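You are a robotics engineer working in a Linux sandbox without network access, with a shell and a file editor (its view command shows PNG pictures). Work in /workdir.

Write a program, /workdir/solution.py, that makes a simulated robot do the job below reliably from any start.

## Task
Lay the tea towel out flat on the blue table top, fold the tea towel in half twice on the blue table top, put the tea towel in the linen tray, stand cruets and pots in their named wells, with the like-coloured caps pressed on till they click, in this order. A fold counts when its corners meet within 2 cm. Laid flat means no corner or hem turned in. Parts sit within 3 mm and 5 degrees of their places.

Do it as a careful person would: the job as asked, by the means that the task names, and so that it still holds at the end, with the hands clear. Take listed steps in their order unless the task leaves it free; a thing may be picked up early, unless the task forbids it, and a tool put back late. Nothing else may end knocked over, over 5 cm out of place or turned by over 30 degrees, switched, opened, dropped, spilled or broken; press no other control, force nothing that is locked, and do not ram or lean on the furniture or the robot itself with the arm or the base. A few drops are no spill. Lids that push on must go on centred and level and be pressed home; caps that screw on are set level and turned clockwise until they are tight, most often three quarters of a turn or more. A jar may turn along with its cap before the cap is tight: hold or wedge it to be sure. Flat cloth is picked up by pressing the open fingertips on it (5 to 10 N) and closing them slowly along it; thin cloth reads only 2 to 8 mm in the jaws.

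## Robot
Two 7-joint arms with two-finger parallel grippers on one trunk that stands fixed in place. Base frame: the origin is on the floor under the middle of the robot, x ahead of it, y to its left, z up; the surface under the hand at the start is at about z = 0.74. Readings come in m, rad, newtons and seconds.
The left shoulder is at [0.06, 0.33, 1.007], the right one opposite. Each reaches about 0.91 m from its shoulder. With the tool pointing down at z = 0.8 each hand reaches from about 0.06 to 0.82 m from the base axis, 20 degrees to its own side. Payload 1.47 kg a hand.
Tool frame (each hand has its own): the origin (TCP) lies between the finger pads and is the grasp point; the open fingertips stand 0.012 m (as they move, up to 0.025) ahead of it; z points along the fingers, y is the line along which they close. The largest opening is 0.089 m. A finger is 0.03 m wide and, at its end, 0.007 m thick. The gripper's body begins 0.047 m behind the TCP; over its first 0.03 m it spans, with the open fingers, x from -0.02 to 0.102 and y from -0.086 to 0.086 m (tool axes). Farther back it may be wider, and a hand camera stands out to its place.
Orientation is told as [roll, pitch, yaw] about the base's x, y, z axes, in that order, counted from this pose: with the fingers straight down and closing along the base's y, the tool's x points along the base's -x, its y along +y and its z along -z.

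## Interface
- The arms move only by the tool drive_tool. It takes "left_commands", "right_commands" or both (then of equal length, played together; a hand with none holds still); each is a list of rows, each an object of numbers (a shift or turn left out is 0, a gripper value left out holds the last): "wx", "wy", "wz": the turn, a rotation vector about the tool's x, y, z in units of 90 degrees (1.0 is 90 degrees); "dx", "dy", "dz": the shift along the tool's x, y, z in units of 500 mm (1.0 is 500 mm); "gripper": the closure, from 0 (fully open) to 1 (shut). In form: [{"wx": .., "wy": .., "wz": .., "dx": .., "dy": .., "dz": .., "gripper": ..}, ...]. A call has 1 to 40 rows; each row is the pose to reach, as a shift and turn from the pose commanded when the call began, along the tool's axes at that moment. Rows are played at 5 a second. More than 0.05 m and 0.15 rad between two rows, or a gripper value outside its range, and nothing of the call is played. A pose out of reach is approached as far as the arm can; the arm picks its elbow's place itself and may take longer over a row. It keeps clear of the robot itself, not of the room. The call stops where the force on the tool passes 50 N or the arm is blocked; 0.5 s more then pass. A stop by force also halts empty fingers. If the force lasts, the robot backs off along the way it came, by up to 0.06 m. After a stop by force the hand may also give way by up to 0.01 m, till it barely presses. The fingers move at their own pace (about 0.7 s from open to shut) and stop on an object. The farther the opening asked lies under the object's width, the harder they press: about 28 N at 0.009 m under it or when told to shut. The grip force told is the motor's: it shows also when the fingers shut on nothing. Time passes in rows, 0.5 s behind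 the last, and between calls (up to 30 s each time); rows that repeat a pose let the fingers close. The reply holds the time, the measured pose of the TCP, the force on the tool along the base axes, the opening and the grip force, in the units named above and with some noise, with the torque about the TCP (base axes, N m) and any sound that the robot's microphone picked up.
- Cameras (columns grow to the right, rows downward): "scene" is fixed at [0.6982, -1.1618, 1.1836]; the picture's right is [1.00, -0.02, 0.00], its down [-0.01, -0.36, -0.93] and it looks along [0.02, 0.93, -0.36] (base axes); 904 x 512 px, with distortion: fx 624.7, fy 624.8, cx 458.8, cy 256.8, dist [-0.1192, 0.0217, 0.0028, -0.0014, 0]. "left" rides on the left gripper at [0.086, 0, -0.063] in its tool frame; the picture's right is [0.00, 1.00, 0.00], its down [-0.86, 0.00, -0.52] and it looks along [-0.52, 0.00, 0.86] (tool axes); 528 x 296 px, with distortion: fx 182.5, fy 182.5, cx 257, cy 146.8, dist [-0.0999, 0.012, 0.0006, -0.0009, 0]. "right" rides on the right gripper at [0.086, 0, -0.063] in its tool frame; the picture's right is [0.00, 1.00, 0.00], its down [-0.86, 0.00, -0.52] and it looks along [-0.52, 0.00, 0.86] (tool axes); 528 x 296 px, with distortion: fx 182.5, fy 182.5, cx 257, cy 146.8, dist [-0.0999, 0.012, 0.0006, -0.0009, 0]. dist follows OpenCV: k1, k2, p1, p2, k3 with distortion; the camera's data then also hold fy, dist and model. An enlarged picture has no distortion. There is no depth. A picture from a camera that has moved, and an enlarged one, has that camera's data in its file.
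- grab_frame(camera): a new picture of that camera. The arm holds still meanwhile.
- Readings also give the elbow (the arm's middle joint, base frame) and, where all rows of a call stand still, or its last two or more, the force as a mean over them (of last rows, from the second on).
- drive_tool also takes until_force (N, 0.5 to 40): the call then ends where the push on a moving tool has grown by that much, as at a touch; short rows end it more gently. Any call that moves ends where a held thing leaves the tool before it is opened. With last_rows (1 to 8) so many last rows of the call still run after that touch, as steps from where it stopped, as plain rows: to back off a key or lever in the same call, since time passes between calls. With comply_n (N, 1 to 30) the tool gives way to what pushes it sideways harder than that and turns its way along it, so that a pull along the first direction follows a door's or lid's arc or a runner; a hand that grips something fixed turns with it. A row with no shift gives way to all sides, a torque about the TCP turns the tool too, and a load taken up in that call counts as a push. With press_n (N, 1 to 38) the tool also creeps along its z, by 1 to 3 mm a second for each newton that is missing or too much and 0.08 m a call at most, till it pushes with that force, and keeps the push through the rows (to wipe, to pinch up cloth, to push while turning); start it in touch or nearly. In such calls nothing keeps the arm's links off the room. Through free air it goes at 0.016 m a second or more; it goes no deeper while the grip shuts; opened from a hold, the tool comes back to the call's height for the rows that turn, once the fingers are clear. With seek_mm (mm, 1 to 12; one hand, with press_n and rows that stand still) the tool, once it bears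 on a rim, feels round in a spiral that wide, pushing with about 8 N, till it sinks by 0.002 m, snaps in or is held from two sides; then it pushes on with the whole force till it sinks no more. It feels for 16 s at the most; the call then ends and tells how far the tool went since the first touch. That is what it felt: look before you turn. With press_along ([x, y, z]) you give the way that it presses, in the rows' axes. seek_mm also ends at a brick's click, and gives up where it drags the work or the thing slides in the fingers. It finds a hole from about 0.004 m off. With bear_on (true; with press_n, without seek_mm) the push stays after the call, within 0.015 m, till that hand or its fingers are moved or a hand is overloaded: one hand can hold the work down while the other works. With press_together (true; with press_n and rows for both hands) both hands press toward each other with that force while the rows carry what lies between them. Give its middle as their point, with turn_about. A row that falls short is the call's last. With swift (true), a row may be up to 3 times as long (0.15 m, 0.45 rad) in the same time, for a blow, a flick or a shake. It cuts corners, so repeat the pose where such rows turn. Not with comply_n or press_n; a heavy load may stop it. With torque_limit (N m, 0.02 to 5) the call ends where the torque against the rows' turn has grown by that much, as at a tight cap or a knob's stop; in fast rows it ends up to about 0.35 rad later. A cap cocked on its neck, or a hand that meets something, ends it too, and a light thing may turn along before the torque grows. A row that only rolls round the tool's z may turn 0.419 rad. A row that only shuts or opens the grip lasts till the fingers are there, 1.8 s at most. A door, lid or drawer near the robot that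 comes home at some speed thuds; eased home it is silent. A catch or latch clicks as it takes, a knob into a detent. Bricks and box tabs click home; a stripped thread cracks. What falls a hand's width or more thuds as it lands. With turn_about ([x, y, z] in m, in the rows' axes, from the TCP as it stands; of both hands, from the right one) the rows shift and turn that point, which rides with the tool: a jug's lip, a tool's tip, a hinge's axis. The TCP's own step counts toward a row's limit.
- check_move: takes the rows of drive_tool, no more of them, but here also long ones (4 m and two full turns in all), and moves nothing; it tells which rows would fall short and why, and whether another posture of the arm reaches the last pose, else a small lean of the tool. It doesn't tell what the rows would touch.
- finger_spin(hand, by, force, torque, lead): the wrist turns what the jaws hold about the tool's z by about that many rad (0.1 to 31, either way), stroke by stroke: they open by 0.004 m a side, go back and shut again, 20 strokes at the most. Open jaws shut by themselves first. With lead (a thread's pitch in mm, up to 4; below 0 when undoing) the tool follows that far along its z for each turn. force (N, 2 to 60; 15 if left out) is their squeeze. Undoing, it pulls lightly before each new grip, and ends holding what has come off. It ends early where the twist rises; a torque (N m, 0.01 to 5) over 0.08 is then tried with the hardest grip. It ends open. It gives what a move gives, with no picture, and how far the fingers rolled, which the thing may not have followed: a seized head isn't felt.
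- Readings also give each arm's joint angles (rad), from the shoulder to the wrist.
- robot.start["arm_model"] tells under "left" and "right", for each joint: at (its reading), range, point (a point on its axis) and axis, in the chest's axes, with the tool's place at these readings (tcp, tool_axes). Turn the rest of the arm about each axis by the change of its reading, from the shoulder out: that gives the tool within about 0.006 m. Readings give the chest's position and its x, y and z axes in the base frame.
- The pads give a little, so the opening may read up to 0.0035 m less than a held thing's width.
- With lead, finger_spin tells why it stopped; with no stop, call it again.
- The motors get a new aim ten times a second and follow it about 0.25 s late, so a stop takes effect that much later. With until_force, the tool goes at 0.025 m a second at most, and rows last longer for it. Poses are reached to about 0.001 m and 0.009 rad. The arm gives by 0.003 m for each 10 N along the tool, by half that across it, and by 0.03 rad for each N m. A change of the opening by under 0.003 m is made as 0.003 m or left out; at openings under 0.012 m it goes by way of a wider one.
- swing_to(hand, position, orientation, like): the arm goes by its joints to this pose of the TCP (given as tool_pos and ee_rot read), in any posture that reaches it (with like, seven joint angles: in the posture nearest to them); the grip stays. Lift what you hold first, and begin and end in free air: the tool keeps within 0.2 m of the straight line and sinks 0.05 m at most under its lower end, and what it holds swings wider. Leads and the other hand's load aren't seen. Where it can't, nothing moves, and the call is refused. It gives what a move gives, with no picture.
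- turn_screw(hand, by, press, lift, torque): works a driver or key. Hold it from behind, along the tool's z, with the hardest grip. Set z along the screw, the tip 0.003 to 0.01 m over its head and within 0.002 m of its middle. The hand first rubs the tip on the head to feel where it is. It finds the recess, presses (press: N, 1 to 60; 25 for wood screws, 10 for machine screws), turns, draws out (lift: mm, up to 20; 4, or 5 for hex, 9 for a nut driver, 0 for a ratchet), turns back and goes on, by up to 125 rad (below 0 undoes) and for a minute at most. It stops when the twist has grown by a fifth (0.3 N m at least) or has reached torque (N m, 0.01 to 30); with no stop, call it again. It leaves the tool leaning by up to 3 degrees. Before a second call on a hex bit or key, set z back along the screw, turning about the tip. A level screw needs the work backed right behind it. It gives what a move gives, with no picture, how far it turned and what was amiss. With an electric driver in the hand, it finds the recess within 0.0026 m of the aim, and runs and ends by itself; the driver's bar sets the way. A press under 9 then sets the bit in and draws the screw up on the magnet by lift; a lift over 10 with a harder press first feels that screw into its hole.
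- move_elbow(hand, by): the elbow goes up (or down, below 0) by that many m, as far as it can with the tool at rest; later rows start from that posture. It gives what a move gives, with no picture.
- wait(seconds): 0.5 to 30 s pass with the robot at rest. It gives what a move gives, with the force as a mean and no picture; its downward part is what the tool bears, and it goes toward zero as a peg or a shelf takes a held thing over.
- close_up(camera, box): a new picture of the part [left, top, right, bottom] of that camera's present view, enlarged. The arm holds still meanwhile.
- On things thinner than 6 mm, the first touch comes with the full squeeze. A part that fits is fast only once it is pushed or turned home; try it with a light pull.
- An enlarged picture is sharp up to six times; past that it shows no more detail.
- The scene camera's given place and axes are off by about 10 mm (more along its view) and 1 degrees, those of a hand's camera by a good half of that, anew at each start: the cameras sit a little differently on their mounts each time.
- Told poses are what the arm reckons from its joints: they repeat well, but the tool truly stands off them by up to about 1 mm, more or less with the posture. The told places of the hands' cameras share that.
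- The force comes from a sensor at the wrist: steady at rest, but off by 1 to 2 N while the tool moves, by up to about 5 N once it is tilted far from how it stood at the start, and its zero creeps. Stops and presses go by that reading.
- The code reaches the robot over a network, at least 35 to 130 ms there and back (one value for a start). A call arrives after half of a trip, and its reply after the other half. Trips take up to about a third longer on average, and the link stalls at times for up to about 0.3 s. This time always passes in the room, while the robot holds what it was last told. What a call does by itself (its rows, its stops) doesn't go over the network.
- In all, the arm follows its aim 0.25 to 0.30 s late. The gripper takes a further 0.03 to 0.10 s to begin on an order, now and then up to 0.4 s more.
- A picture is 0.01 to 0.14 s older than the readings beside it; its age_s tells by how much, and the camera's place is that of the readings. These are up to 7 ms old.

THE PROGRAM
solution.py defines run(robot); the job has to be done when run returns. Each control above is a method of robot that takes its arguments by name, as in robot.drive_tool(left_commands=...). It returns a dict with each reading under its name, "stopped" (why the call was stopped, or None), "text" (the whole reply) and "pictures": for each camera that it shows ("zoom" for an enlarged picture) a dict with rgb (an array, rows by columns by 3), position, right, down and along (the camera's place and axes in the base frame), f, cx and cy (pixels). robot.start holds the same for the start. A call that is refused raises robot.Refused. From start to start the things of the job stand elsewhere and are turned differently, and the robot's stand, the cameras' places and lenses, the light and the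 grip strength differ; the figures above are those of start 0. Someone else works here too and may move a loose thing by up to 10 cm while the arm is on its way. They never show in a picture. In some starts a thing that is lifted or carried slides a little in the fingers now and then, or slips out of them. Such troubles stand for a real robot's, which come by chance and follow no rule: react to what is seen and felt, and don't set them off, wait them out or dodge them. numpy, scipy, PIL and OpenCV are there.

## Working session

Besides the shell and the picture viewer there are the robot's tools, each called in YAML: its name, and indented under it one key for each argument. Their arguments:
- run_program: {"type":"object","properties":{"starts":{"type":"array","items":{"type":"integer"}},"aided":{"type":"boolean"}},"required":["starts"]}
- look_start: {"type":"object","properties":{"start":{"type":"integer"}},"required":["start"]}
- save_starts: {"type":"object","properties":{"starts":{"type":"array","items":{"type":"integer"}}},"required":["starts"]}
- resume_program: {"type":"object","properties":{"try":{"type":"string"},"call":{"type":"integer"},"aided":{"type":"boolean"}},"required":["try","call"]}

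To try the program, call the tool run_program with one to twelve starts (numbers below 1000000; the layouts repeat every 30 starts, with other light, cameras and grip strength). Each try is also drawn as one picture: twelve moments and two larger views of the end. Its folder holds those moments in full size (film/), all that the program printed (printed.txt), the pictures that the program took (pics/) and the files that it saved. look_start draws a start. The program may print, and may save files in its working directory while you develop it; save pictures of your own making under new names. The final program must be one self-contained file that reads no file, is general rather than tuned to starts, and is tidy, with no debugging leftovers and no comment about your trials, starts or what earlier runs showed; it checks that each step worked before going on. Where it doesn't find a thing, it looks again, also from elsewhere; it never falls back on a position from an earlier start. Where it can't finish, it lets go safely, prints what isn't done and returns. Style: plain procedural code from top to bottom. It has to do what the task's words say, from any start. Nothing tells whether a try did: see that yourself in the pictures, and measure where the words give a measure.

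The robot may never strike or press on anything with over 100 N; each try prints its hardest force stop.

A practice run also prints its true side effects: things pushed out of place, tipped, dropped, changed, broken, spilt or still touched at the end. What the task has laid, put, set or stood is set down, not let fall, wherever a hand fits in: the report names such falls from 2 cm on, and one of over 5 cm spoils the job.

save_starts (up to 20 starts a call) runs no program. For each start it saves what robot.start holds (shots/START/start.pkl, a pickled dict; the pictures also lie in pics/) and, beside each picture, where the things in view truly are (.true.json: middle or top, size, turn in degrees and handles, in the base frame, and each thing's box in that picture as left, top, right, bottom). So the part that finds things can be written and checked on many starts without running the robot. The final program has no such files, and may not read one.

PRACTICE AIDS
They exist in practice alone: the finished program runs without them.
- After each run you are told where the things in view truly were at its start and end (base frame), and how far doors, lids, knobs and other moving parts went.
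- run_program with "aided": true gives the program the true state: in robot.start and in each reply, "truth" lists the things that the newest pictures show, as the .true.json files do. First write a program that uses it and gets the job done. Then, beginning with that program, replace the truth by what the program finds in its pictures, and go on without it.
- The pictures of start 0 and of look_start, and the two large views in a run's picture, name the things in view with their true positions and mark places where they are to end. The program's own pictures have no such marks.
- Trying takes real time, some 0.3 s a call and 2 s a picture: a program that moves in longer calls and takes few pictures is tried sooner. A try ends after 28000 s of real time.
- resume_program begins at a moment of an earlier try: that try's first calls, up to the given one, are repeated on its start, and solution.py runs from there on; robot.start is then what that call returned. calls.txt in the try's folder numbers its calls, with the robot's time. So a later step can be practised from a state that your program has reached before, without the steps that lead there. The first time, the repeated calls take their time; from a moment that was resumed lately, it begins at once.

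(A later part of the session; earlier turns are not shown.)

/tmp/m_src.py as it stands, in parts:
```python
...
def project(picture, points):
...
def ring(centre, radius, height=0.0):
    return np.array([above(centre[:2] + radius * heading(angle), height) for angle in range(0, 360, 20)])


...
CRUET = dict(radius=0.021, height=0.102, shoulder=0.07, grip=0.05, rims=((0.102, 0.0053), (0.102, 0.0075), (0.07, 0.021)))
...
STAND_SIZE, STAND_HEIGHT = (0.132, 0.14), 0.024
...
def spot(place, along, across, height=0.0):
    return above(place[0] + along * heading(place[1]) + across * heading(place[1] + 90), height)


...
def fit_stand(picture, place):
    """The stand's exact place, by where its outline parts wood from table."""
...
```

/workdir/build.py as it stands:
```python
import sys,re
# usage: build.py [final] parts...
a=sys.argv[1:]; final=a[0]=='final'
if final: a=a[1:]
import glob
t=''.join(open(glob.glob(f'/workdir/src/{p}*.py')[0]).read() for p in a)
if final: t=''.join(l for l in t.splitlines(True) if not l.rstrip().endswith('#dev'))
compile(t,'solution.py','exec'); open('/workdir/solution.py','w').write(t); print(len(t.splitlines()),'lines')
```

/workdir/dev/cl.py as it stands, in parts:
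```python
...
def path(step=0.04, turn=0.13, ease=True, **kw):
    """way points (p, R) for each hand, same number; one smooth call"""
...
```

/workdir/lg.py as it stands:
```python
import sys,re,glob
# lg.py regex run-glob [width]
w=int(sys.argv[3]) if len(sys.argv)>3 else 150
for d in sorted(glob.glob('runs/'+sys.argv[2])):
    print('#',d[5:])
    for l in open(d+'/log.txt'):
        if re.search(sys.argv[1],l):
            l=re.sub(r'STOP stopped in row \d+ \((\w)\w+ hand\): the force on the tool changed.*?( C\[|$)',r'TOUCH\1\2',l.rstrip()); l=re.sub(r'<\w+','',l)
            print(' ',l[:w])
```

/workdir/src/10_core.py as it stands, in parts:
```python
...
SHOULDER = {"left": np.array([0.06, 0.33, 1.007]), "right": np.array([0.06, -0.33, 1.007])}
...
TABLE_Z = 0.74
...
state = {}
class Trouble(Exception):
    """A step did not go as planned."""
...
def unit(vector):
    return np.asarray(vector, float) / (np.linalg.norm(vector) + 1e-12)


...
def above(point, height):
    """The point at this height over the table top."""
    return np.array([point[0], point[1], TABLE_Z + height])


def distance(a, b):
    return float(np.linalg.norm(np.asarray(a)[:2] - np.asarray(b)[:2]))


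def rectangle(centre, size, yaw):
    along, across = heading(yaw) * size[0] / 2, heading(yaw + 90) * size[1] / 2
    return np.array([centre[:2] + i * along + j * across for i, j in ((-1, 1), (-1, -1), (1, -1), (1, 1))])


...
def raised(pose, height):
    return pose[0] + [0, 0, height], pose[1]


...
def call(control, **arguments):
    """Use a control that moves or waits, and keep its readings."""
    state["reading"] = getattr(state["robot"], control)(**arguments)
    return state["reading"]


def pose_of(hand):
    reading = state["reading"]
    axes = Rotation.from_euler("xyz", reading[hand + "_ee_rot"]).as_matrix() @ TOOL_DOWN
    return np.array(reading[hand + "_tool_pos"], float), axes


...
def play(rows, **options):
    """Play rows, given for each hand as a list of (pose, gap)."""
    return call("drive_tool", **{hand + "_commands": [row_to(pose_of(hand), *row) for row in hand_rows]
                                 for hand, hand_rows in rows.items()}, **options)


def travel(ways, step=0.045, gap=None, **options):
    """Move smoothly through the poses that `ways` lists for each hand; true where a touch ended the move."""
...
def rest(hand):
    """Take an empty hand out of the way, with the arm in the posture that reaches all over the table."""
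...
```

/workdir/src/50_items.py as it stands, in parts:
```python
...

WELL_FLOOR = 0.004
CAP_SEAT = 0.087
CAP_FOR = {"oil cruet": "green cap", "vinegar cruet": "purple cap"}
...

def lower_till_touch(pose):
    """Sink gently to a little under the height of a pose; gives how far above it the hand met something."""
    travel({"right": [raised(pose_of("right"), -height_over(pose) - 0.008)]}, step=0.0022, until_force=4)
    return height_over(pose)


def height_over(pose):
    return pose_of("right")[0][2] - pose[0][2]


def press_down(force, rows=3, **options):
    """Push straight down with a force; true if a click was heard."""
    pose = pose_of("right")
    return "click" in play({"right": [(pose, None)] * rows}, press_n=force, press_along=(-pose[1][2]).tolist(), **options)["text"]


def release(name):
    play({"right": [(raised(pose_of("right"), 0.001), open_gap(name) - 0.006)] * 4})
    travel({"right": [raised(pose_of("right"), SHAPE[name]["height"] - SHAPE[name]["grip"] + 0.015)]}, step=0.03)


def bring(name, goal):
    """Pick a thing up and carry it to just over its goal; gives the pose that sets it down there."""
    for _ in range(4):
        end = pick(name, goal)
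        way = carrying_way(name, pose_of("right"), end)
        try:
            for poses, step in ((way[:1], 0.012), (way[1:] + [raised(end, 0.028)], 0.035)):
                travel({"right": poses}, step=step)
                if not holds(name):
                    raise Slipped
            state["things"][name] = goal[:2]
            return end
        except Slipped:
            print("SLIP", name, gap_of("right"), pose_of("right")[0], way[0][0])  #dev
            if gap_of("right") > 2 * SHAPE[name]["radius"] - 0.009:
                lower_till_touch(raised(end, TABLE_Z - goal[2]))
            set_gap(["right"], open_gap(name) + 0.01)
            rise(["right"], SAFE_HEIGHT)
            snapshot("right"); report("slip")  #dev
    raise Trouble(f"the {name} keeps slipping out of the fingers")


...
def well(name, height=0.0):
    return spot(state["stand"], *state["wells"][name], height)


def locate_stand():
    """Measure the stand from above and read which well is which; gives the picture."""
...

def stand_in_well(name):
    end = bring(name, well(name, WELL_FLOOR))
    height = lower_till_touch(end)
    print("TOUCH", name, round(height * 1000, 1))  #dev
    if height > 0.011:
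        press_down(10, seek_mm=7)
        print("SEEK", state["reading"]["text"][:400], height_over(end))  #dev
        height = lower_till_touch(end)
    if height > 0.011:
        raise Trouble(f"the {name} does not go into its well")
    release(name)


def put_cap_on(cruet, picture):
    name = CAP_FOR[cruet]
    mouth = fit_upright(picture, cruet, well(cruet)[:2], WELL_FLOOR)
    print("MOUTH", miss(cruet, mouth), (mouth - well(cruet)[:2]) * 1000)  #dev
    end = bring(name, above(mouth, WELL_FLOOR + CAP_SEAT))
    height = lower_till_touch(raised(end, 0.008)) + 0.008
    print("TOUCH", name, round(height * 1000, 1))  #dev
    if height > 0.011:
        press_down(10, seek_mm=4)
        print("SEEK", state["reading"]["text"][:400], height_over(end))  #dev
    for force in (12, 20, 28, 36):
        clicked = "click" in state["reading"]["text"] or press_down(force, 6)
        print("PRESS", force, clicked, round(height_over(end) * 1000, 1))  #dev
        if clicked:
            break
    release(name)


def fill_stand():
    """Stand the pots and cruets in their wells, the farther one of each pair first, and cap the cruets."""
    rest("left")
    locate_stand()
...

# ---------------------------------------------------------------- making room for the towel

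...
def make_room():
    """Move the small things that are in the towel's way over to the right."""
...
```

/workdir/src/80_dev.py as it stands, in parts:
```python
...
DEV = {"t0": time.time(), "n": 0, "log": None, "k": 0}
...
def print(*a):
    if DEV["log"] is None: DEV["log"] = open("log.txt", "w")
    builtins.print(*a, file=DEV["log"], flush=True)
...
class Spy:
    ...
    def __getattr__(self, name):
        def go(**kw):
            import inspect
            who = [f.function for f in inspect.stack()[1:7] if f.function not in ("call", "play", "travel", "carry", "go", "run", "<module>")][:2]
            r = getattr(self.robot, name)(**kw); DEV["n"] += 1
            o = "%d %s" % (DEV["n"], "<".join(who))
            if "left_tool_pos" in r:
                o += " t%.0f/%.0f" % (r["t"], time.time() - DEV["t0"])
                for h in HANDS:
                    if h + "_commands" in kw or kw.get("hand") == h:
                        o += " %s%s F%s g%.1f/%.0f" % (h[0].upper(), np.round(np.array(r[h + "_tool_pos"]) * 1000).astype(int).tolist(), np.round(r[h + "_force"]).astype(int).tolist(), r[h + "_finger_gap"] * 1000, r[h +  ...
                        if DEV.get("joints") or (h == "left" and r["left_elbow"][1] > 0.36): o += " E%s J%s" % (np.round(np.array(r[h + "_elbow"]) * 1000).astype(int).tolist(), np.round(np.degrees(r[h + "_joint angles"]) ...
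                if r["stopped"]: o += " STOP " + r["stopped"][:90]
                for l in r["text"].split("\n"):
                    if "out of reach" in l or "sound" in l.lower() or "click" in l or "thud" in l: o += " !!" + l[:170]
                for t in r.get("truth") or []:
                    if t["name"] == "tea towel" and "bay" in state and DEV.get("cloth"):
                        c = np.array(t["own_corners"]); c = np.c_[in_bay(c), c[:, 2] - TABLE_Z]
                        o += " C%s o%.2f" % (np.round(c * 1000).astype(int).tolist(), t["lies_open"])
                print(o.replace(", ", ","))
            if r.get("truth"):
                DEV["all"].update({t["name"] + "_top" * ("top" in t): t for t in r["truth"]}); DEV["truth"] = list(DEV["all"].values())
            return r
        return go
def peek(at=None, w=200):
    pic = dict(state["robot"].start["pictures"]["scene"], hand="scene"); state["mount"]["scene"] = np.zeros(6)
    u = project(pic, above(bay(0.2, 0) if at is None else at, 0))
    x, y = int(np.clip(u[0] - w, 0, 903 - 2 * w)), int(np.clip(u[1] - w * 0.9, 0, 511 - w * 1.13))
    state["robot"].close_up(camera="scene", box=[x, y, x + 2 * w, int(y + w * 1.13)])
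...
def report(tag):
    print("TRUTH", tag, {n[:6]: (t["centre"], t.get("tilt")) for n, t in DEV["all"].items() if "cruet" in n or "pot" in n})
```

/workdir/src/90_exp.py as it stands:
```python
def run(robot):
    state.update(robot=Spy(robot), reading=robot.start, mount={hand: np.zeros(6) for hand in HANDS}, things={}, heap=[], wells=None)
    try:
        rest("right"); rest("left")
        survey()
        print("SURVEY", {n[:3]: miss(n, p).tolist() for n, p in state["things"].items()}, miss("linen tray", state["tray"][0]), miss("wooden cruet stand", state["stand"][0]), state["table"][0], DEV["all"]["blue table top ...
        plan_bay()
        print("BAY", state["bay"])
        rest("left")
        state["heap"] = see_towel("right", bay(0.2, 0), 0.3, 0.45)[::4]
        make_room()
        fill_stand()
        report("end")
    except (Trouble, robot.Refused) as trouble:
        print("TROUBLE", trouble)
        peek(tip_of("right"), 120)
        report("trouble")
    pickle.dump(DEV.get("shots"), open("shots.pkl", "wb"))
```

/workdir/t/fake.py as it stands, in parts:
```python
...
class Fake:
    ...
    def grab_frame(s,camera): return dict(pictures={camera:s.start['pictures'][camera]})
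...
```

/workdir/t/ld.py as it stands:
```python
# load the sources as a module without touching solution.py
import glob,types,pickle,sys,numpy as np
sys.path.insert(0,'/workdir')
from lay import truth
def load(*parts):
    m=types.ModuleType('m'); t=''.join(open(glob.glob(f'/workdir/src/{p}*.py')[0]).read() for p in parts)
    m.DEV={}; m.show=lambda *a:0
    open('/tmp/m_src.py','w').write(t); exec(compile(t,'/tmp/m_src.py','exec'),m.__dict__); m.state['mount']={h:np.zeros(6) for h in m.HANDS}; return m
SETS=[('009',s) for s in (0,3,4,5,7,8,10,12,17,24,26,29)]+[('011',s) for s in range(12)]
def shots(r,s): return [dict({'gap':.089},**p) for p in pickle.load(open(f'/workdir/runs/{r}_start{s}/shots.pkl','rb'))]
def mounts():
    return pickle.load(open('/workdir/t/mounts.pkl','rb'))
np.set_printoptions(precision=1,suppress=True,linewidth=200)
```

```bash
cd /workdir
cat > t/st1.py <<'E'
import sys; sys.path.insert(0,'/workdir/t')
from ld import *
import cv2
m=load(10,20,30); S=m.state; ims=[]
for s in (0,5,10,12,17,26):
    sh=[p for p in shots('020',s) if p['tag']=='stand']
    for p in (sh[0],sh[-1]):
        S['mount']=p['mount']; S['blue']=p['blue']; t=[q for q in p['truth'] if 'stand' in q['name']][0]
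        pl,sc=m.fit_stand(p,(np.array(t['centre'][:2]),t['yaw']))
        im=cv2.resize(p['rgb'][...,::-1],None,fx=2,fy=2,interpolation=cv2.INTER_CUBIC); im=np.clip(im*1.4,0,255).astype(np.uint8)
        def dot(q,c):
            for u in m.project(p,np.array(q)).reshape(-1,2): cv2.circle(im,(int(round(2*u[0]+.5)),int(round(2*u[1]+.5))),1,c,-1)
        for h in (0,.024):
            R=m.rectangle(pl[0],m.STAND_SIZE,pl[1])
            for a,b in zip(R,np.roll(R,-1,0)): dot([m.above(q,h) for q in np.linspace(a,b,10)],(0,255,255))
        for sx in(-1,1):
            for row,r in ((.04,.022),(-.03,.019)):
                c=m.spot(pl,sx*.033,row); dot(m.ring(c,r+.003,.024),(0,255,0))
        u=m.project(p,m.above(pl[0],.02))*2; ims.append(cv2.getRectSubPix(im,(480,480),tuple(map(float,u))))
cv2.imwrite('v.png',np.vstack([np.hstack(ims[i:i+4]) for i in range(0,8,4)]))
E
python3 t/st1.py
```

```text
(no output)
```

View /workdir/v.png

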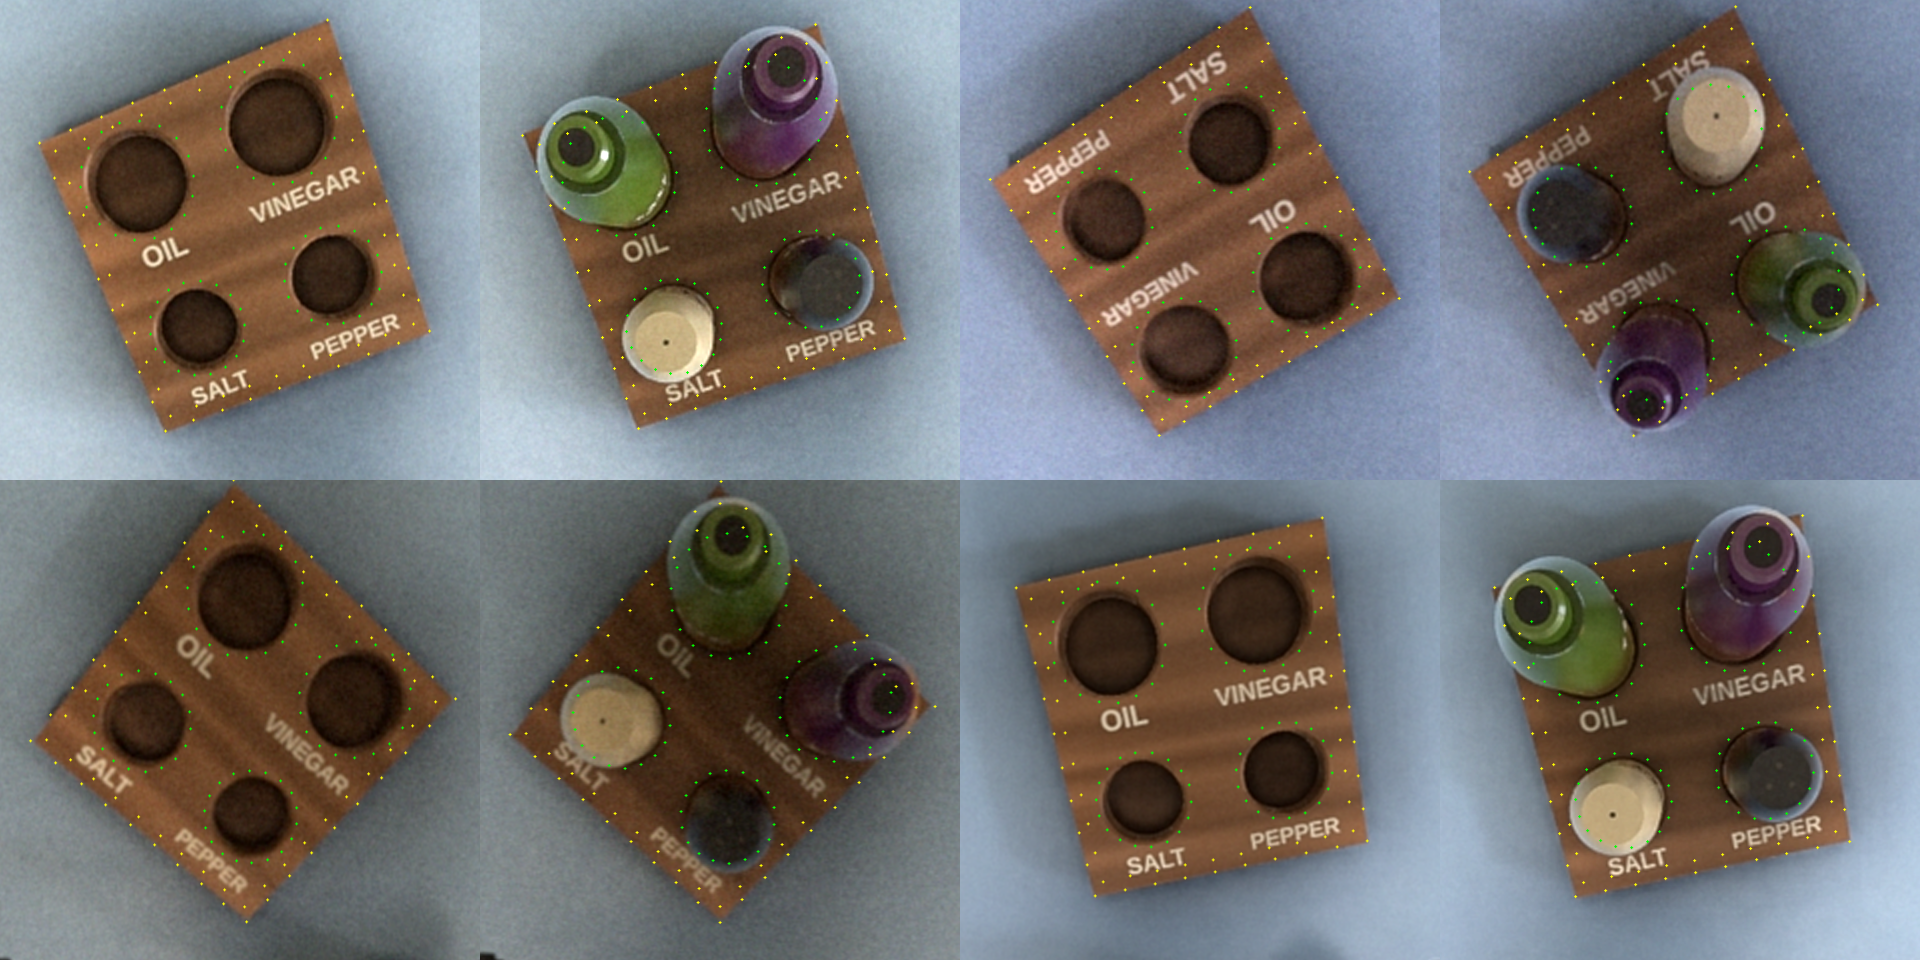

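```bash
cd /workdir && python3 - <<'E'
p='src/50_items.py'; t=open(p).read()
t=t.replace("WELL_FLOOR = 0.004\nCAP_SEAT = 0.087","WELL_FLOOR = 0.007\nCAP_SEAT = 0.09")
old=t[t.index('def lower_till_touch'):t.index('def release')]
t=t.replace(old,'''def lower_till_touch(pose):
    """Sink gently to a little under a pose; gives how far above it the hand met something."""
    travel({"right": [raised(pose, height_over(pose)), raised(pose, -0.006)]}, step=0.0022, until_force=4)
    return height_over(pose)


def height_over(pose):
    return pose_of("right")[0][2] - pose[0][2]


def press_down(force, rows=3, **options):
    """Push straight down with a force; true if a click was heard."""
    pose = pose_of("right")
    heard = str(play({"right": [(pose, None)] * rows}, press_n=force, press_along=(-pose[1][2]).tolist(), **options).get("heard"))
    return "snap" in heard or "click" in heard


def contact_point(height):
    """Where, at this height, the held thing bears when it is pressed down lightly, told from force and torque."""
    free = call("wait", seconds=0.5)
    press_down(7, 5)
    force, torque = [np.subtract(state["reading"][key], free[key]) for key in ("right_mean force", "right_ft_torque")]
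    position = pose_of("right")[0]
    drop = TABLE_Z + height - position[2]
    print("FEEL", force, torque)  #dev
    return position[:2] + np.array([drop * force[0] - torque[1], drop * force[1] + torque[0]]) / max(force[2], 1.0)


def work_in(end, goal, rim, sense):
    """Lower a held thing into its seat; where it bears on the rim, shift it (`sense` 1: toward the contact) and try again."""
    height = lower_till_touch(end)
    print("TOUCH", round(height * 1000, 1))  #dev
    for _ in range(4):
        if height < 0.008:
            return True
        if DEV["id"] in (0, 10, 26):  #dev
            press_down(8, 8, comply_n=1)  #dev
            print("COMPLY", (pose_of("right")[0] - end[0]) * 1000, state["reading"]["right_force"])  #dev
            height = height_over(end)  #dev
            if height < 0.008: return True  #dev
        side = contact_point(rim) - goal[:2]
        shift = np.append(sense * 0.0012 * unit(side), 0)
        travel({"right": [raised(pose_of("right"), 0.004)]})
        end, goal = (end[0] + shift, end[1]), goal + shift
        height = lower_till_touch(end)
        print("NUDGE", side * 1000, round(height * 1000, 1))  #dev
    if height > 0.008:
        press_down(10, seek_mm=6)
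        print("SEEK", [l for l in state["reading"]["text"].split("\\n") if not l.startswith(("left", "right", "chest", "t:", "truth"))], (pose_of("right")[0] - end[0]) * 1000)  #dev
    return height_over(end) < 0.008


''')
t=t.replace('''                lower_till_touch(raised(end, TABLE_Z - goal[2]))''','''                lower_till_touch(raised(pose_of("right"), TABLE_Z - goal[2] - height_over(end)))''')
old=t[t.index('def stand_in_well'):t.index('# ---------------------------------------------------------------- making room')]
t=t.replace(old,'''def stand_in_well(name):
    goal = well(name, WELL_FLOOR)
    if not work_in(bring(name, goal), goal, STAND_HEIGHT, -1):
        print("NOT IN")  #dev
    release(name)


def put_cap_on(cruet):
    name, goal = CAP_FOR[cruet], well(cruet, WELL_FLOOR + CAP_SEAT)
    end = bring(name, goal)
    if not work_in(end, goal, WELL_FLOOR + CRUET["height"], 1):
        raise Trouble(f"the {name} does not go on")
    for force in (21, 26):
        clicked = press_down(force, 6)
        print("PRESS", force, clicked, round(height_over(end) * 1000, 1))  #dev
        if clicked:
            break
    release(name)


def fill_stand():
    """Stand the pots and cruets in their wells, the farther one of each pair first, and cap the cruets."""
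    rest("left")
    locate_stand()
    for pair in (("salt pot", "pepper pot"), ("oil cruet", "vinegar cruet")):
        for name in sorted(pair, key=lambda name: -distance(well(name), SHOULDER["right"])):
            stand_in_well(name)
            locate_stand()
    for cruet in CAP_FOR:
        put_cap_on(cruet)
        locate_stand()


''')
open(p,'w').write(t)
p='src/80_dev.py'; t=open(p).read()
t=t.replace('"sound" in l.lower() or "click" in l or "thud" in l','"heard" in l')
t=t.replace('''def peek(at=None, w=200):
''','''def peek(at=None, w=200):
    if "scene" not in state["robot"].start["pictures"]: return state["robot"].grab_frame(camera="scene")
''')
t=t.replace('''{n[:6]: (t["centre"], t.get("tilt")) for n, t in DEV["all"].items() if "cruet" in n or "pot" in n})''','''" ".join("%s%s/%s" % (n[:3], np.round(np.array(t["centre"]) * 1000).astype(int).tolist(), t.get("tilt")) for n, t in DEV["all"].items() if "cruet" in n or "pot" in n).replace(", ", ","))''')
open(p,'w').write(t)
p='src/90_exp.py'; t=open(p).read()
t=t.replace('        make_room()\n','')
open(p,'w').write(t)
E
python3 build.py 10 20 30 35 40 50 80 85 90
```

```text
1417 lines
```

run_program:
  starts: [0,5,10,12,17,26]
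  aided: true

```text
start 0: the program ran to its end; ended at 220 s after 143 calls; force stops 0; side effects: none; picture: runs/022_start0/film.png
truly, at the start (base frame, m): tea towel middle [0.587, -0.026, 0.761], its own corners [[0.717, -0.022, 0.742], [0.633, 0.023, 0.741], [0.48, -0.128, 0.743], [0.536, -0.037, 0.765]], 20% lying open; blue table top top [0.73, -0.05, 0.74], turned 90.0 degrees; linen tray top [0.635, 0.284, 0.745], turned -169.0 degrees; wooden cruet stand middle [0.7, -0.28, 0.752], turned -64.0 degrees; oil cruet middle [0.447, -0.491, 0.791], turned -36.0 degrees; vinegar cruet middle [0.532, -0.456, 0.791], turned 26.0 degrees; salt pot middle [0.447, -0.415, 0.77], turned 53.0 degrees; pepper pot middle [0.502, -0.56, 0.77], turned 71.0 degrees; green cruet cap middle [0.485, -0.32, 0.75], turned 74.0 degrees; purple cruet cap middle [0.532, -0.201, 0.75], turned -57.0 degrees; linen tray middle [0.635, 0.284, 0.765], turned -169.0 degrees; red thumb nut middle [0.52, -0.69, 0.748], turned 90.0 degrees; red thumb nut middle [0.61, -0.69, 0.748], turned 90.0 degrees
truly, at the end (base frame, m): tea towel middle [0.587, -0.026, 0.761], its own corners [[0.717, -0.022, 0.742], [0.633, 0.023, 0.741], [0.48, -0.128, 0.743], [0.536, -0.037, 0.765]], 20% lying open; blue table top top [0.73, -0.05, 0.74], turned 90.0 degrees; linen tray top [0.635, 0.284, 0.745], turned -169.0 degrees; wooden cruet stand middle [0.701, -0.28, 0.752], turned -64.0 degrees; oil cruet middle [0.723, -0.233, 0.798], turned -36.0 degrees; vinegar cruet middle [0.751, -0.293, 0.798], turned 40.0 degrees; salt pot middle [0.66, -0.264, 0.777], turned 68.0 degrees; pepper pot middle [0.689, -0.324, 0.777], turned 101.0 degrees; green cruet cap middle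 [0.723, -0.233, 0.847], turned 75.0 degrees; purple cruet cap middle [0.751, -0.293, 0.847], turned -73.0 degrees; linen tray middle [0.635, 0.284, 0.765], turned -169.0 degrees; red thumb nut middle [0.61, -0.69, 0.748], turned 90.0 degrees

start 5: the program ran to its end; ended at 241 s after 162 calls; force stops 0; side effects: cruet oil cap is still touched; picture: runs/022_start5/film.png
truly, at the start (base frame, m): tea towel middle [0.383, -0.003, 0.76], its own corners [[0.509, 0.019, 0.742], [0.419, 0.047, 0.741], [0.277, -0.126, 0.745], [0.336, -0.026, 0.758]], 20% lying open; blue table top top [0.58, 0.05, 0.74], turned 90.0 degrees; linen tray top [0.564, 0.334, 0.745], turned -156.0 degrees; wooden cruet stand middle [0.679, -0.36, 0.752], turned 118.0 degrees; oil cruet middle [0.326, -0.401, 0.791], turned 71.0 degrees; vinegar cruet middle [0.297, -0.152, 0.791], turned 153.0 degrees; salt pot middle [0.468, -0.351, 0.77], turned -114.0 degrees; pepper pot middle [0.517, -0.095, 0.77], turned -41.0 degrees; green cruet cap middle [0.491, -0.227, 0.75], turned 52.0 degrees; purple cruet cap middle [0.343, -0.222, 0.75], turned 53.0 degrees; linen tray middle [0.564, 0.334, 0.765], turned -156.0 degrees
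truly, at the end (base frame, m): tea towel middle [0.383, -0.003, 0.76], its own corners [[0.509, 0.019, 0.742], [0.419, 0.047, 0.741], [0.277, -0.126, 0.745], [0.336, -0.026, 0.758]], 20% lying open; blue table top top [0.58, 0.05, 0.74], turned 90.0 degrees; linen tray top [0.564, 0.334, 0.745], turned -156.0 degrees; wooden cruet stand middle [0.68, -0.36, 0.752], turned 118.0 degrees; oil cruet middle [0.662, -0.405, 0.799], turned 84.0 degrees; vinegar cruet middle [0.63, -0.349, 0.798], turned 108.0 degrees; salt pot middle [0.722, -0.374, 0.777], turned -107.0 degrees; pepper pot middle [0.691, -0.316, 0.777], turned -86.0 degrees; green cruet cap middle [0.658, -0.401, 0.86], turned 156.0 degrees; purple cruet cap middle [0.343, -0.222, 0.75], turned 53.0 degrees; red thumb nut middle [0.46, -0.59, 0.748], turned 90.0 degrees; silver trough middle [0.53, -0.653, 0.748], turned -90.0 degrees; silver trough middle [0.53, -0.719, 0.748], turned -90.0 degrees; red thumb nut middle [0.37, -0.59, 0.748], turned 90.0 degrees; linen tray middle [0.564, 0.334, 0.765], turned -156.0 degrees; silver trough middle [0.35, -0.653, 0.748], turned -90.0 degrees

start 10: the program ran to its end; ended at 215 s after 137 calls; force stops 0; side effects: none; picture: runs/022_start10/film.png
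truly, at the start (base frame, m): tea towel middle [0.663, 0.05, 0.76], its own corners [[0.777, 0.065, 0.741], [0.7, 0.105, 0.741], [0.562, -0.065, 0.749], [0.634, 0.111, 0.748]], 20% lying open; blue table top top [0.73, 0.05, 0.74], turned 90.0 degrees; linen tray top [0.612, 0.305, 0.745], turned -162.0 degrees; wooden cruet stand middle [0.822, -0.363, 0.752], turned -133.0 degrees; oil cruet middle [0.437, -0.225, 0.791], turned -32.0 degrees; vinegar cruet middle [0.591, -0.312, 0.791], turned -79.0 degrees; salt pot middle [0.486, -0.421, 0.77], turned 101.0 degrees; pepper pot middle [0.397, -0.394, 0.77], turned -129.0 degrees; green cruet cap middle [0.491, -0.36, 0.75], turned 139.0 degrees; purple cruet cap middle [0.553, -0.076, 0.75], turned -76.0 degrees; linen tray middle [0.612, 0.305, 0.765], turned -162.0 degrees; red thumb nut middle [0.52, -0.59, 0.748], turned 90.0 degrees
truly, at the end (base frame, m): tea towel middle [0.663, 0.05, 0.76], its own corners [[0.777, 0.065, 0.741], [0.7, 0.105, 0.741], [0.561, -0.066, 0.747], [0.634, 0.111, 0.748]], 20% lying open; blue table top top [0.73, 0.05, 0.74], turned 90.0 degrees; linen tray top [0.612, 0.305, 0.745], turned -162.0 degrees; wooden cruet stand middle [0.822, -0.363, 0.752], turned -133.0 degrees; oil cruet middle [0.874, -0.366, 0.798], turned -94.0 degrees; vinegar cruet middle [0.83, -0.415, 0.798], turned -64.0 degrees; salt pot middle [0.823, -0.318, 0.777], turned 121.0 degrees; pepper pot middle [0.778, -0.366, 0.777], turned -145.0 degrees; green cruet cap middle [0.874, -0.366, 0.847], turned 153.0 degrees; purple cruet cap middle [0.83, -0.415, 0.847], turned -151.0 degrees; red thumb nut middle [0.61, -0.59, 0.748], turned 90.0 degrees; silver trough middle [0.68, -0.653, 0.748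], turned -90.0 degrees; red thumb nut middle [0.52, -0.59, 0.748], turned 90.0 degrees; silver trough middle [0.68, -0.719, 0.748], turned -90.0 degrees; linen tray middle [0.612, 0.305, 0.765], turned -162.0 degrees; silver trough middle [0.5, -0.653, 0.748], turned -90.0 degrees

start 12: the program ran to its end; ended at 137 s after 97 calls; force stops 0; side effects: cruet vinegar is still touched; picture: runs/022_start12/film.png
truly, at the start (base frame, m): tea towel middle [0.556, -0.058, 0.759], its own corners [[0.676, -0.079, 0.741], [0.598, -0.031, 0.741], [0.411, -0.123, 0.741], [0.451, -0.112, 0.741]], 19% lying open; blue table top top [0.68, -0.05, 0.74], turned 90.0 degrees; linen tray top [0.623, 0.226, 0.745], turned -155.0 degrees; wooden cruet stand middle [0.82, -0.466, 0.752], turned -88.0 degrees; oil cruet middle [0.548, -0.543, 0.791], turned 26.0 degrees; vinegar cruet middle [0.568, -0.238, 0.791], turned 173.0 degrees; salt pot middle [0.417, -0.557, 0.77], turned -13.0 degrees; pepper pot middle [0.376, -0.345, 0.77], turned -36.0 degrees; green cruet cap middle [0.637, -0.319, 0.75], turned 86.0 degrees; purple cruet cap middle [0.435, -0.344, 0.75], turned 64.0 degrees; linen tray middle [0.623, 0.226, 0.765], turned -155.0 degrees
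truly, at the end (base frame, m): tea towel middle [0.556, -0.058, 0.759], its own corners [[0.676, -0.079, 0.741], [0.598, -0.031, 0.741], [0.411, -0.123, 0.741], [0.451, -0.112, 0.741]], 19% lying open; blue table top top [0.68, -0.05, 0.74], turned 90.0 degrees; linen tray top [0.623, 0.226, 0.745], turned -155.0 degrees; wooden cruet stand middle [0.821, -0.467, 0.752], turned -88.0 degrees; oil cruet middle [0.548, -0.543, 0.791], turned 26.0 degrees; vinegar cruet middle [0.797, -0.439, 0.88], turned 150.0 degrees; salt pot middle [0.79, -0.436, 0.777], turned 16.0 degrees; pepper pot middle [0.793, -0.501, 0.777], turned 9.0 degrees; green cruet cap middle [0.637, -0.319, 0.75], turned 86.0 degrees; purple cruet cap middle [0.435, -0.344, 0.75], turned 64.0 degrees; red thumb nut middle [0.56, -0.69, 0.748], turned 90.0 degrees; silver trough middle [0.63, -0.753, 0.748], turned -90.0 degrees; linen tray middle [0.623, 0.226, 0.765], turned -155.0 degrees; red thumb nut middle [0.47, -0.69, 0.748], turned 90.0 degrees; silver trough middle [0.63, -0.819, 0.748], turned -90.0 degrees

start 17: the program ran to its end; ended at 217 s after 144 calls; force stops 0; side effects: none; picture: runs/022_start17/film.png
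truly, at the start (base frame, m): tea towel middle [0.548, -0.056, 0.76], its own corners [[0.67, -0.038, 0.741], [0.579, -0.011, 0.741], [0.434, -0.143, 0.761], [0.506, -0.021, 0.784]], 21% lying open; blue table top top [0.73, -0.05, 0.74], turned 90.0 degrees; linen tray top [0.632, 0.266, 0.745], turned -178.0 degrees; wooden cruet stand middle [0.85, -0.378, 0.752], turned -165.0 degrees; oil cruet middle [0.67, -0.311, 0.791], turned 57.0 degrees; vinegar cruet middle [0.588, -0.254, 0.791], turned -55.0 degrees; salt pot middle [0.545, -0.418, 0.77], turned -154.0 degrees; pepper pot middle [0.472, -0.359, 0.77], turned -89.0 degrees; green cruet cap middle [0.654, -0.535, 0.75], turned 45.0 degrees; purple cruet cap middle [0.449, -0.203, 0.75], turned -96.0 degrees
truly, at the end (base frame, m): tea towel middle [0.548, -0.056, 0.76], its own corners [[0.67, -0.038, 0.741], [0.579, -0.011, 0.741], [0.434, -0.143, 0.761], [0.506, -0.021, 0.784]], 21% lying open; blue table top top [0.73, -0.05, 0.74], turned 90.0 degrees; linen tray top [0.632, 0.266, 0.745], turned -178.0 degrees; wooden cruet stand middle [0.85, -0.378, 0.752], turned -165.0 degrees; oil cruet middle [0.893, -0.408, 0.798], turned 12.0 degrees; vinegar cruet middle [0.829, -0.425, 0.798], turned -68.0 degrees; salt pot middle [0.875, -0.34, 0.777], turned -139.0 degrees; pepper pot middle [0.811, -0.356, 0.777], turned -89.0 degrees; green cruet cap middle [0.893, -0.408, 0.847], turned 59.0 degrees; purple cruet cap middle [0.829, -0.425, 0.847], turned -120.0 degrees; red thumb nut middle [0.61, -0.69, 0.748], turned 90.0 degrees; linen tray middle [0.632, 0.266, 0.765], turned -178.0 degrees; silver trough middle [0.68, -0.753, 0.748], turned -90.0 degrees

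start 26: the program ran to its end; ended at 257 s after 169 calls; force stops 0; side effects: cruet vinegar cap is still touched; picture: runs/022_start26/film.png
truly, at the start (base frame, m): tea towel middle [0.519, -0.026, 0.761], its own corners [[0.641, 0.004, 0.741], [0.551, 0.04, 0.741], [0.452, -0.136, 0.747], [0.424, -0.086, 0.771]], 22% lying open; blue table top top [0.63, 0.05, 0.74], turned 90.0 degrees; linen tray top [0.535, 0.305, 0.745], turned 165.0 degrees; wooden cruet stand middle [0.534, -0.344, 0.752], turned -2.0 degrees; oil cruet middle [0.499, -0.14, 0.791], turned 92.0 degrees; vinegar cruet middle [0.421, -0.274, 0.791], turned 26.0 degrees; salt pot middle [0.378, -0.358, 0.77], turned 165.0 degrees; pepper pot middle [0.375, -0.207, 0.77], turned 173.0 degrees; green cruet cap middle [0.337, -0.454, 0.75], turned 142.0 degrees; purple cruet cap middle [0.321, -0.371, 0.75], turned -49.0 degrees; linen tray middle [0.535, 0.305, 0.765], turned 165.0 degrees
truly, at the end (base frame, m): tea towel middle [0.519, -0.026, 0.761], its own corners [[0.641, 0.004, 0.741], [0.551, 0.04, 0.741], [0.452, -0.136, 0.747], [0.424, -0.086, 0.771]], 22% lying open; blue table top top [0.63, 0.05, 0.74], turned 90.0 degrees; linen tray top [0.535, 0.305, 0.745], turned 165.0 degrees; wooden cruet stand middle [0.535, -0.344, 0.752], turned -2.0 degrees; oil cruet middle [0.504, -0.302, 0.798], turned 62.0 degrees; vinegar cruet middle [0.567, -0.304, 0.799], turned 11.0 degrees; salt pot middle [0.5, -0.372, 0.777], turned 166.0 degrees; pepper pot middle [0.568, -0.374, 0.777], turned 171.0 degrees; green cruet cap middle [0.504, -0.302, 0.847], turned -162.0 degrees; purple cruet cap middle [0.566, -0.305, 0.86], turned 85.0 degrees; red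 thumb nut middle [0.51, -0.59, 0.748], turned 90.0 degrees; red thumb nut middle [0.42, -0.59, 0.748], turned 90.0 degrees; silver trough middle [0.58, -0.653, 0.748], turned -90.0 degrees; linen tray middle [0.535, 0.305, 0.765], turned 165.0 degrees; silver trough middle [0.4, -0.653, 0.748], turned -90.0 degrees; silver trough middle [0.58, -0.719, 0.748], turned -90.0 degrees
```

```bash
cd /workdir && python3 lg.py '^(TOUCH|FEEL|NUDGE|COMPLY|SEEK|PRESS|TROUBLE|TRUTH|SLIP|NOT)|E\[|!!' '022_*' 300
```

```text
# 022_start0
  TOUCH -0.3
  TOUCH -0.0
  TOUCH 14.8
  COMPLY [-2.191 -0.275  0.275] [-0.3, -0.2, 0.5]
  TOUCH 0.5
  TOUCH 9.0
  COMPLY [ 0.503 -0.026  0.175] [-1.8, 0.7, 7.6]
  118 press_down t183/371 R[723,-234,867] F[-5,0,20] g26.5/24 !!heard: snap
  PRESS 21 True -0.8
  TOUCH 9.7
  COMPLY [0.513 0.148 9.675] [-1.0, -0.2, 7.2]
  FEEL [ 0.99  0.07 -3.79] [ 0.03 -0.14 -0.02]
  NUDGE [116.513  28.82 ] 1.7
  138 press_down t214/445 R[754,-292,869] F[-3,-1,19] g26.9/25 !!heard: snap
  PRESS 21 True 0.4
  TRUTH end woo[701,-280,752]/0 oil[723,-233,798]/0 vin[751,-293,798]/0 sal[660,-264,777]/0 pep[689,-324,777]/0 gre[723,-233,847]/0 pur[751,-293,847]/0
# 022_start10
  TOUCH 0.4
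  TOUCH 0.2
  TOUCH 0.4
  TOUCH 0.2
  TOUCH 1.5
  116 press_down t179/371 R[867,-370,869] F[-3,1,17] g26.9/25 !!heard: snap
  PRESS 21 True -1.1
  TOUCH 9.8
  COMPLY [ 0.795 -0.777  1.749] [0.3, -0.8, 5.5]
  132 press_down t210/442 R[823,-415,868] F[-3,-1,17] g26.9/26 !!heard: snap
  PRESS 21 True -2.5
  TRUTH end woo[822,-363,752]/0 oil[874,-366,798]/0 vin[830,-415,798]/0 sal[823,-318,777]/0 pep[778,-366,777]/0 gre[874,-366,847]/0 pur[830,-415,847]/0
# 022_start12
  TOUCH 15.5
  FEEL [-2.37  0.27  5.43] [0.08 0.02 0.04]
  NUDGE [16.947 13.795] 1.0
  TOUCH 13.6
  FEEL [ 0.07 -0.22  0.94] [ 0.03 -0.02  0.01]
  NUDGE [12.367 38.685] -0.0
  96 bring t137/285 R[788,-438,909] F[-1,0,-1] g42.0/26 !!right hand out of reach,approached as far as the arm can: row 10 (row 10: the arm is stretched; short by 0.017 m and 0.017 rad)
  TROUBLE the right hand did not get where it was sent
  TRUTH trouble woo[821,-467,752]/0 oil[548,-543,791]/0 vin[797,-439,880]/0 sal[790,-436,777]/0 pep[793,-501,777]/0 gre[637,-319,750]/0 pur[435,-344,750]/0
# 022_start17
  TOUCH -0.2
  TOUCH 0.2
  TOUCH 0.1
  TOUCH 0.6
  TOUCH 10.8
  FEEL [-0.3  -0.01  2.38] [-0.01  0.03  0.  ]
  NUDGE [-20.221  -4.369] 2.4
  120 press_down t181/372 R[882,-408,865] F[0,-1,15] g26.9/24 !!heard: snap
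  PRESS 21 True -4.0
  TOUCH 8.6
  FEEL [ 0.02 -0.02  2.42] [-0.03 -0.01  0.  ]
  NUDGE [ -3.625 -10.227] 1.2
  139 press_down t212/443 R[825,-423,869] F[-2,0,18] g26.9/23 !!heard: snap
  PRESS 21 True -1.4
  TRUTH end woo[850,-378,752]/0 oil[893,-408,798]/0 vin[829,-425,798]/0 sal[875,-340,777]/0 pep[811,-356,777]/0 gre[893,-408,847]/0 pur[829,-425,847]/0
# 022_start26
  TOUCH 13.9
  COMPLY [ 1.168 -0.008  0.2  ] [-1.6, 0.4, 6.6]
  TOUCH 14.7
  COMPLY [-2.711 -0.318  0.6  ] [0.2, -0.2, -0.7]
  TOUCH 3.8
  TOUCH -0.1
  TOUCH 9.0
  COMPLY [-0.727 -0.497  4.2  ] [0.2, -0.1, 0.2]
  119 press_down t168/345 R[505,-302,862] F[-5,0,20] g26.2/18 !!heard: snap
  PRESS 21 True -3.7
  132 bring t188/381 R[405,-346,902] F[0,0,0] g16.7/0 STOP stopped in row 6 (right hand): the held thing left the tool; the commanded pose is now the !!heard: thud
  SLIP purple cap 0.0167 [ 0.405 -0.346  0.902] [ 0.322 -0.368  0.903]
  TRUTH slip woo[534,-344,752]/0 oil[503,-302,798]/0 vin[569,-304,798]/0 sal[500,-373,777]/0 pep[568,-374,777]/0 gre[503,-302,847]/0 pur[425,-461,750]/180
  TOUCH 11.2
  COMPLY [ 1.293 -0.695 11.1  ] [-1.6, 0.0, 9.2]
  FEEL [ 0.98 -0.24 -1.67] [ 0.   -0.09  0.  ]
  NUDGE [63.555  6.249] 11.3
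  COMPLY [ 0.099 -0.412 11.3  ] [-0.9, 0.1, 7.9]
  FEEL [ 0.63 -0.18 -0.75] [-0.05 -0.03 -0.01]
  NUDGE [ 12.133 -45.336] 11.3
  COMPLY [ 0.189  0.247 11.2  ] [-1.2, 0.6, 7.9]
  FEEL [ 0.76 -0.16 -1.09] [-0.03 -0.02  0.01]
  NUDGE [ -1.567 -25.157] 11.2
  COMPLY [ 0.263  0.644 11.1  ] [-1.5, 0.1, 8.1]
  FEEL [ 0.74 -0.25 -0.9 ] [ 0.01 -0.02  0.  ]
  NUDGE [-0.857 17.644] 11.2
  SEEK ['the right tool went since the first touch: [-0.0055, 0.0004, 0.001]'] [-5.379  0.446 12.3  ]
  TROUBLE the purple cap does not go on
  TRUTH trouble woo[535,-344,752]/0 oil[504,-302,798]/0 vin[567,-304,799]/3 sal[500,-372,777]/0 pep[568,-374,777]/0 gre[504,-302,847]/0 pur[566,-305,860]/177
# 022_start5
  SLIP salt pot 0.026 [ 0.626 -0.366  0.838] [ 0.468 -0.351  0.838]
  TRUTH slip woo[680,-360,752]/0 oil[326,-401,791]/0 vin[297,-152,791]/0 sal[565,-350,770]/0 pep[517,-95,770]/0 gre[491,-227,750]/0 pur[343,-222,750]/0
  TOUCH 0.3
  TOUCH 0.2
  TOUCH 0.6
  TOUCH -0.1
  SLIP green cap 0.0168 [ 0.493 -0.226  0.875] [ 0.492 -0.226  0.901]
  TRUTH slip woo[680,-360,752]/0 oil[661,-407,798]/0 vin[629,-349,798]/0 sal[722,-374,777]/0 pep[691,-316,777]/0 gre[558,-184,750]/180 pur[343,-222,750]/0
  TOUCH 12.2
  FEEL [-1.88  0.3   5.99] [0.01 0.13 0.  ]
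  NUDGE [-12.036   0.186] 12.4
  FEEL [-1.99  0.32  5.69] [0.02 0.1  0.  ]
  NUDGE [-6.221  1.727] 12.4
  FEEL [-2.06 -0.03  5.56] [0.   0.07 0.  ]
  NUDGE [-1.17   0.003] 12.5
  FEEL [-1.99 -0.2   5.7 ] [-0.06  0.07  0.  ]
  NUDGE [-1.654 -9.75 ] 12.4
  SEEK ['the right tool went since the first touch: [0.0015, 0.006, 0.0012]'] [ 2.128  6.924 13.7  ]
  TROUBLE the green cap does not go on
  TRUTH trouble woo[680,-360,752]/0 oil[661,-405,799]/4 vin[630,-349,798]/0 sal[722,-374,777]/0 pep[691,-316,777]/0 gre[658,-401,860]/179 pur[343,-222,750]/0
```

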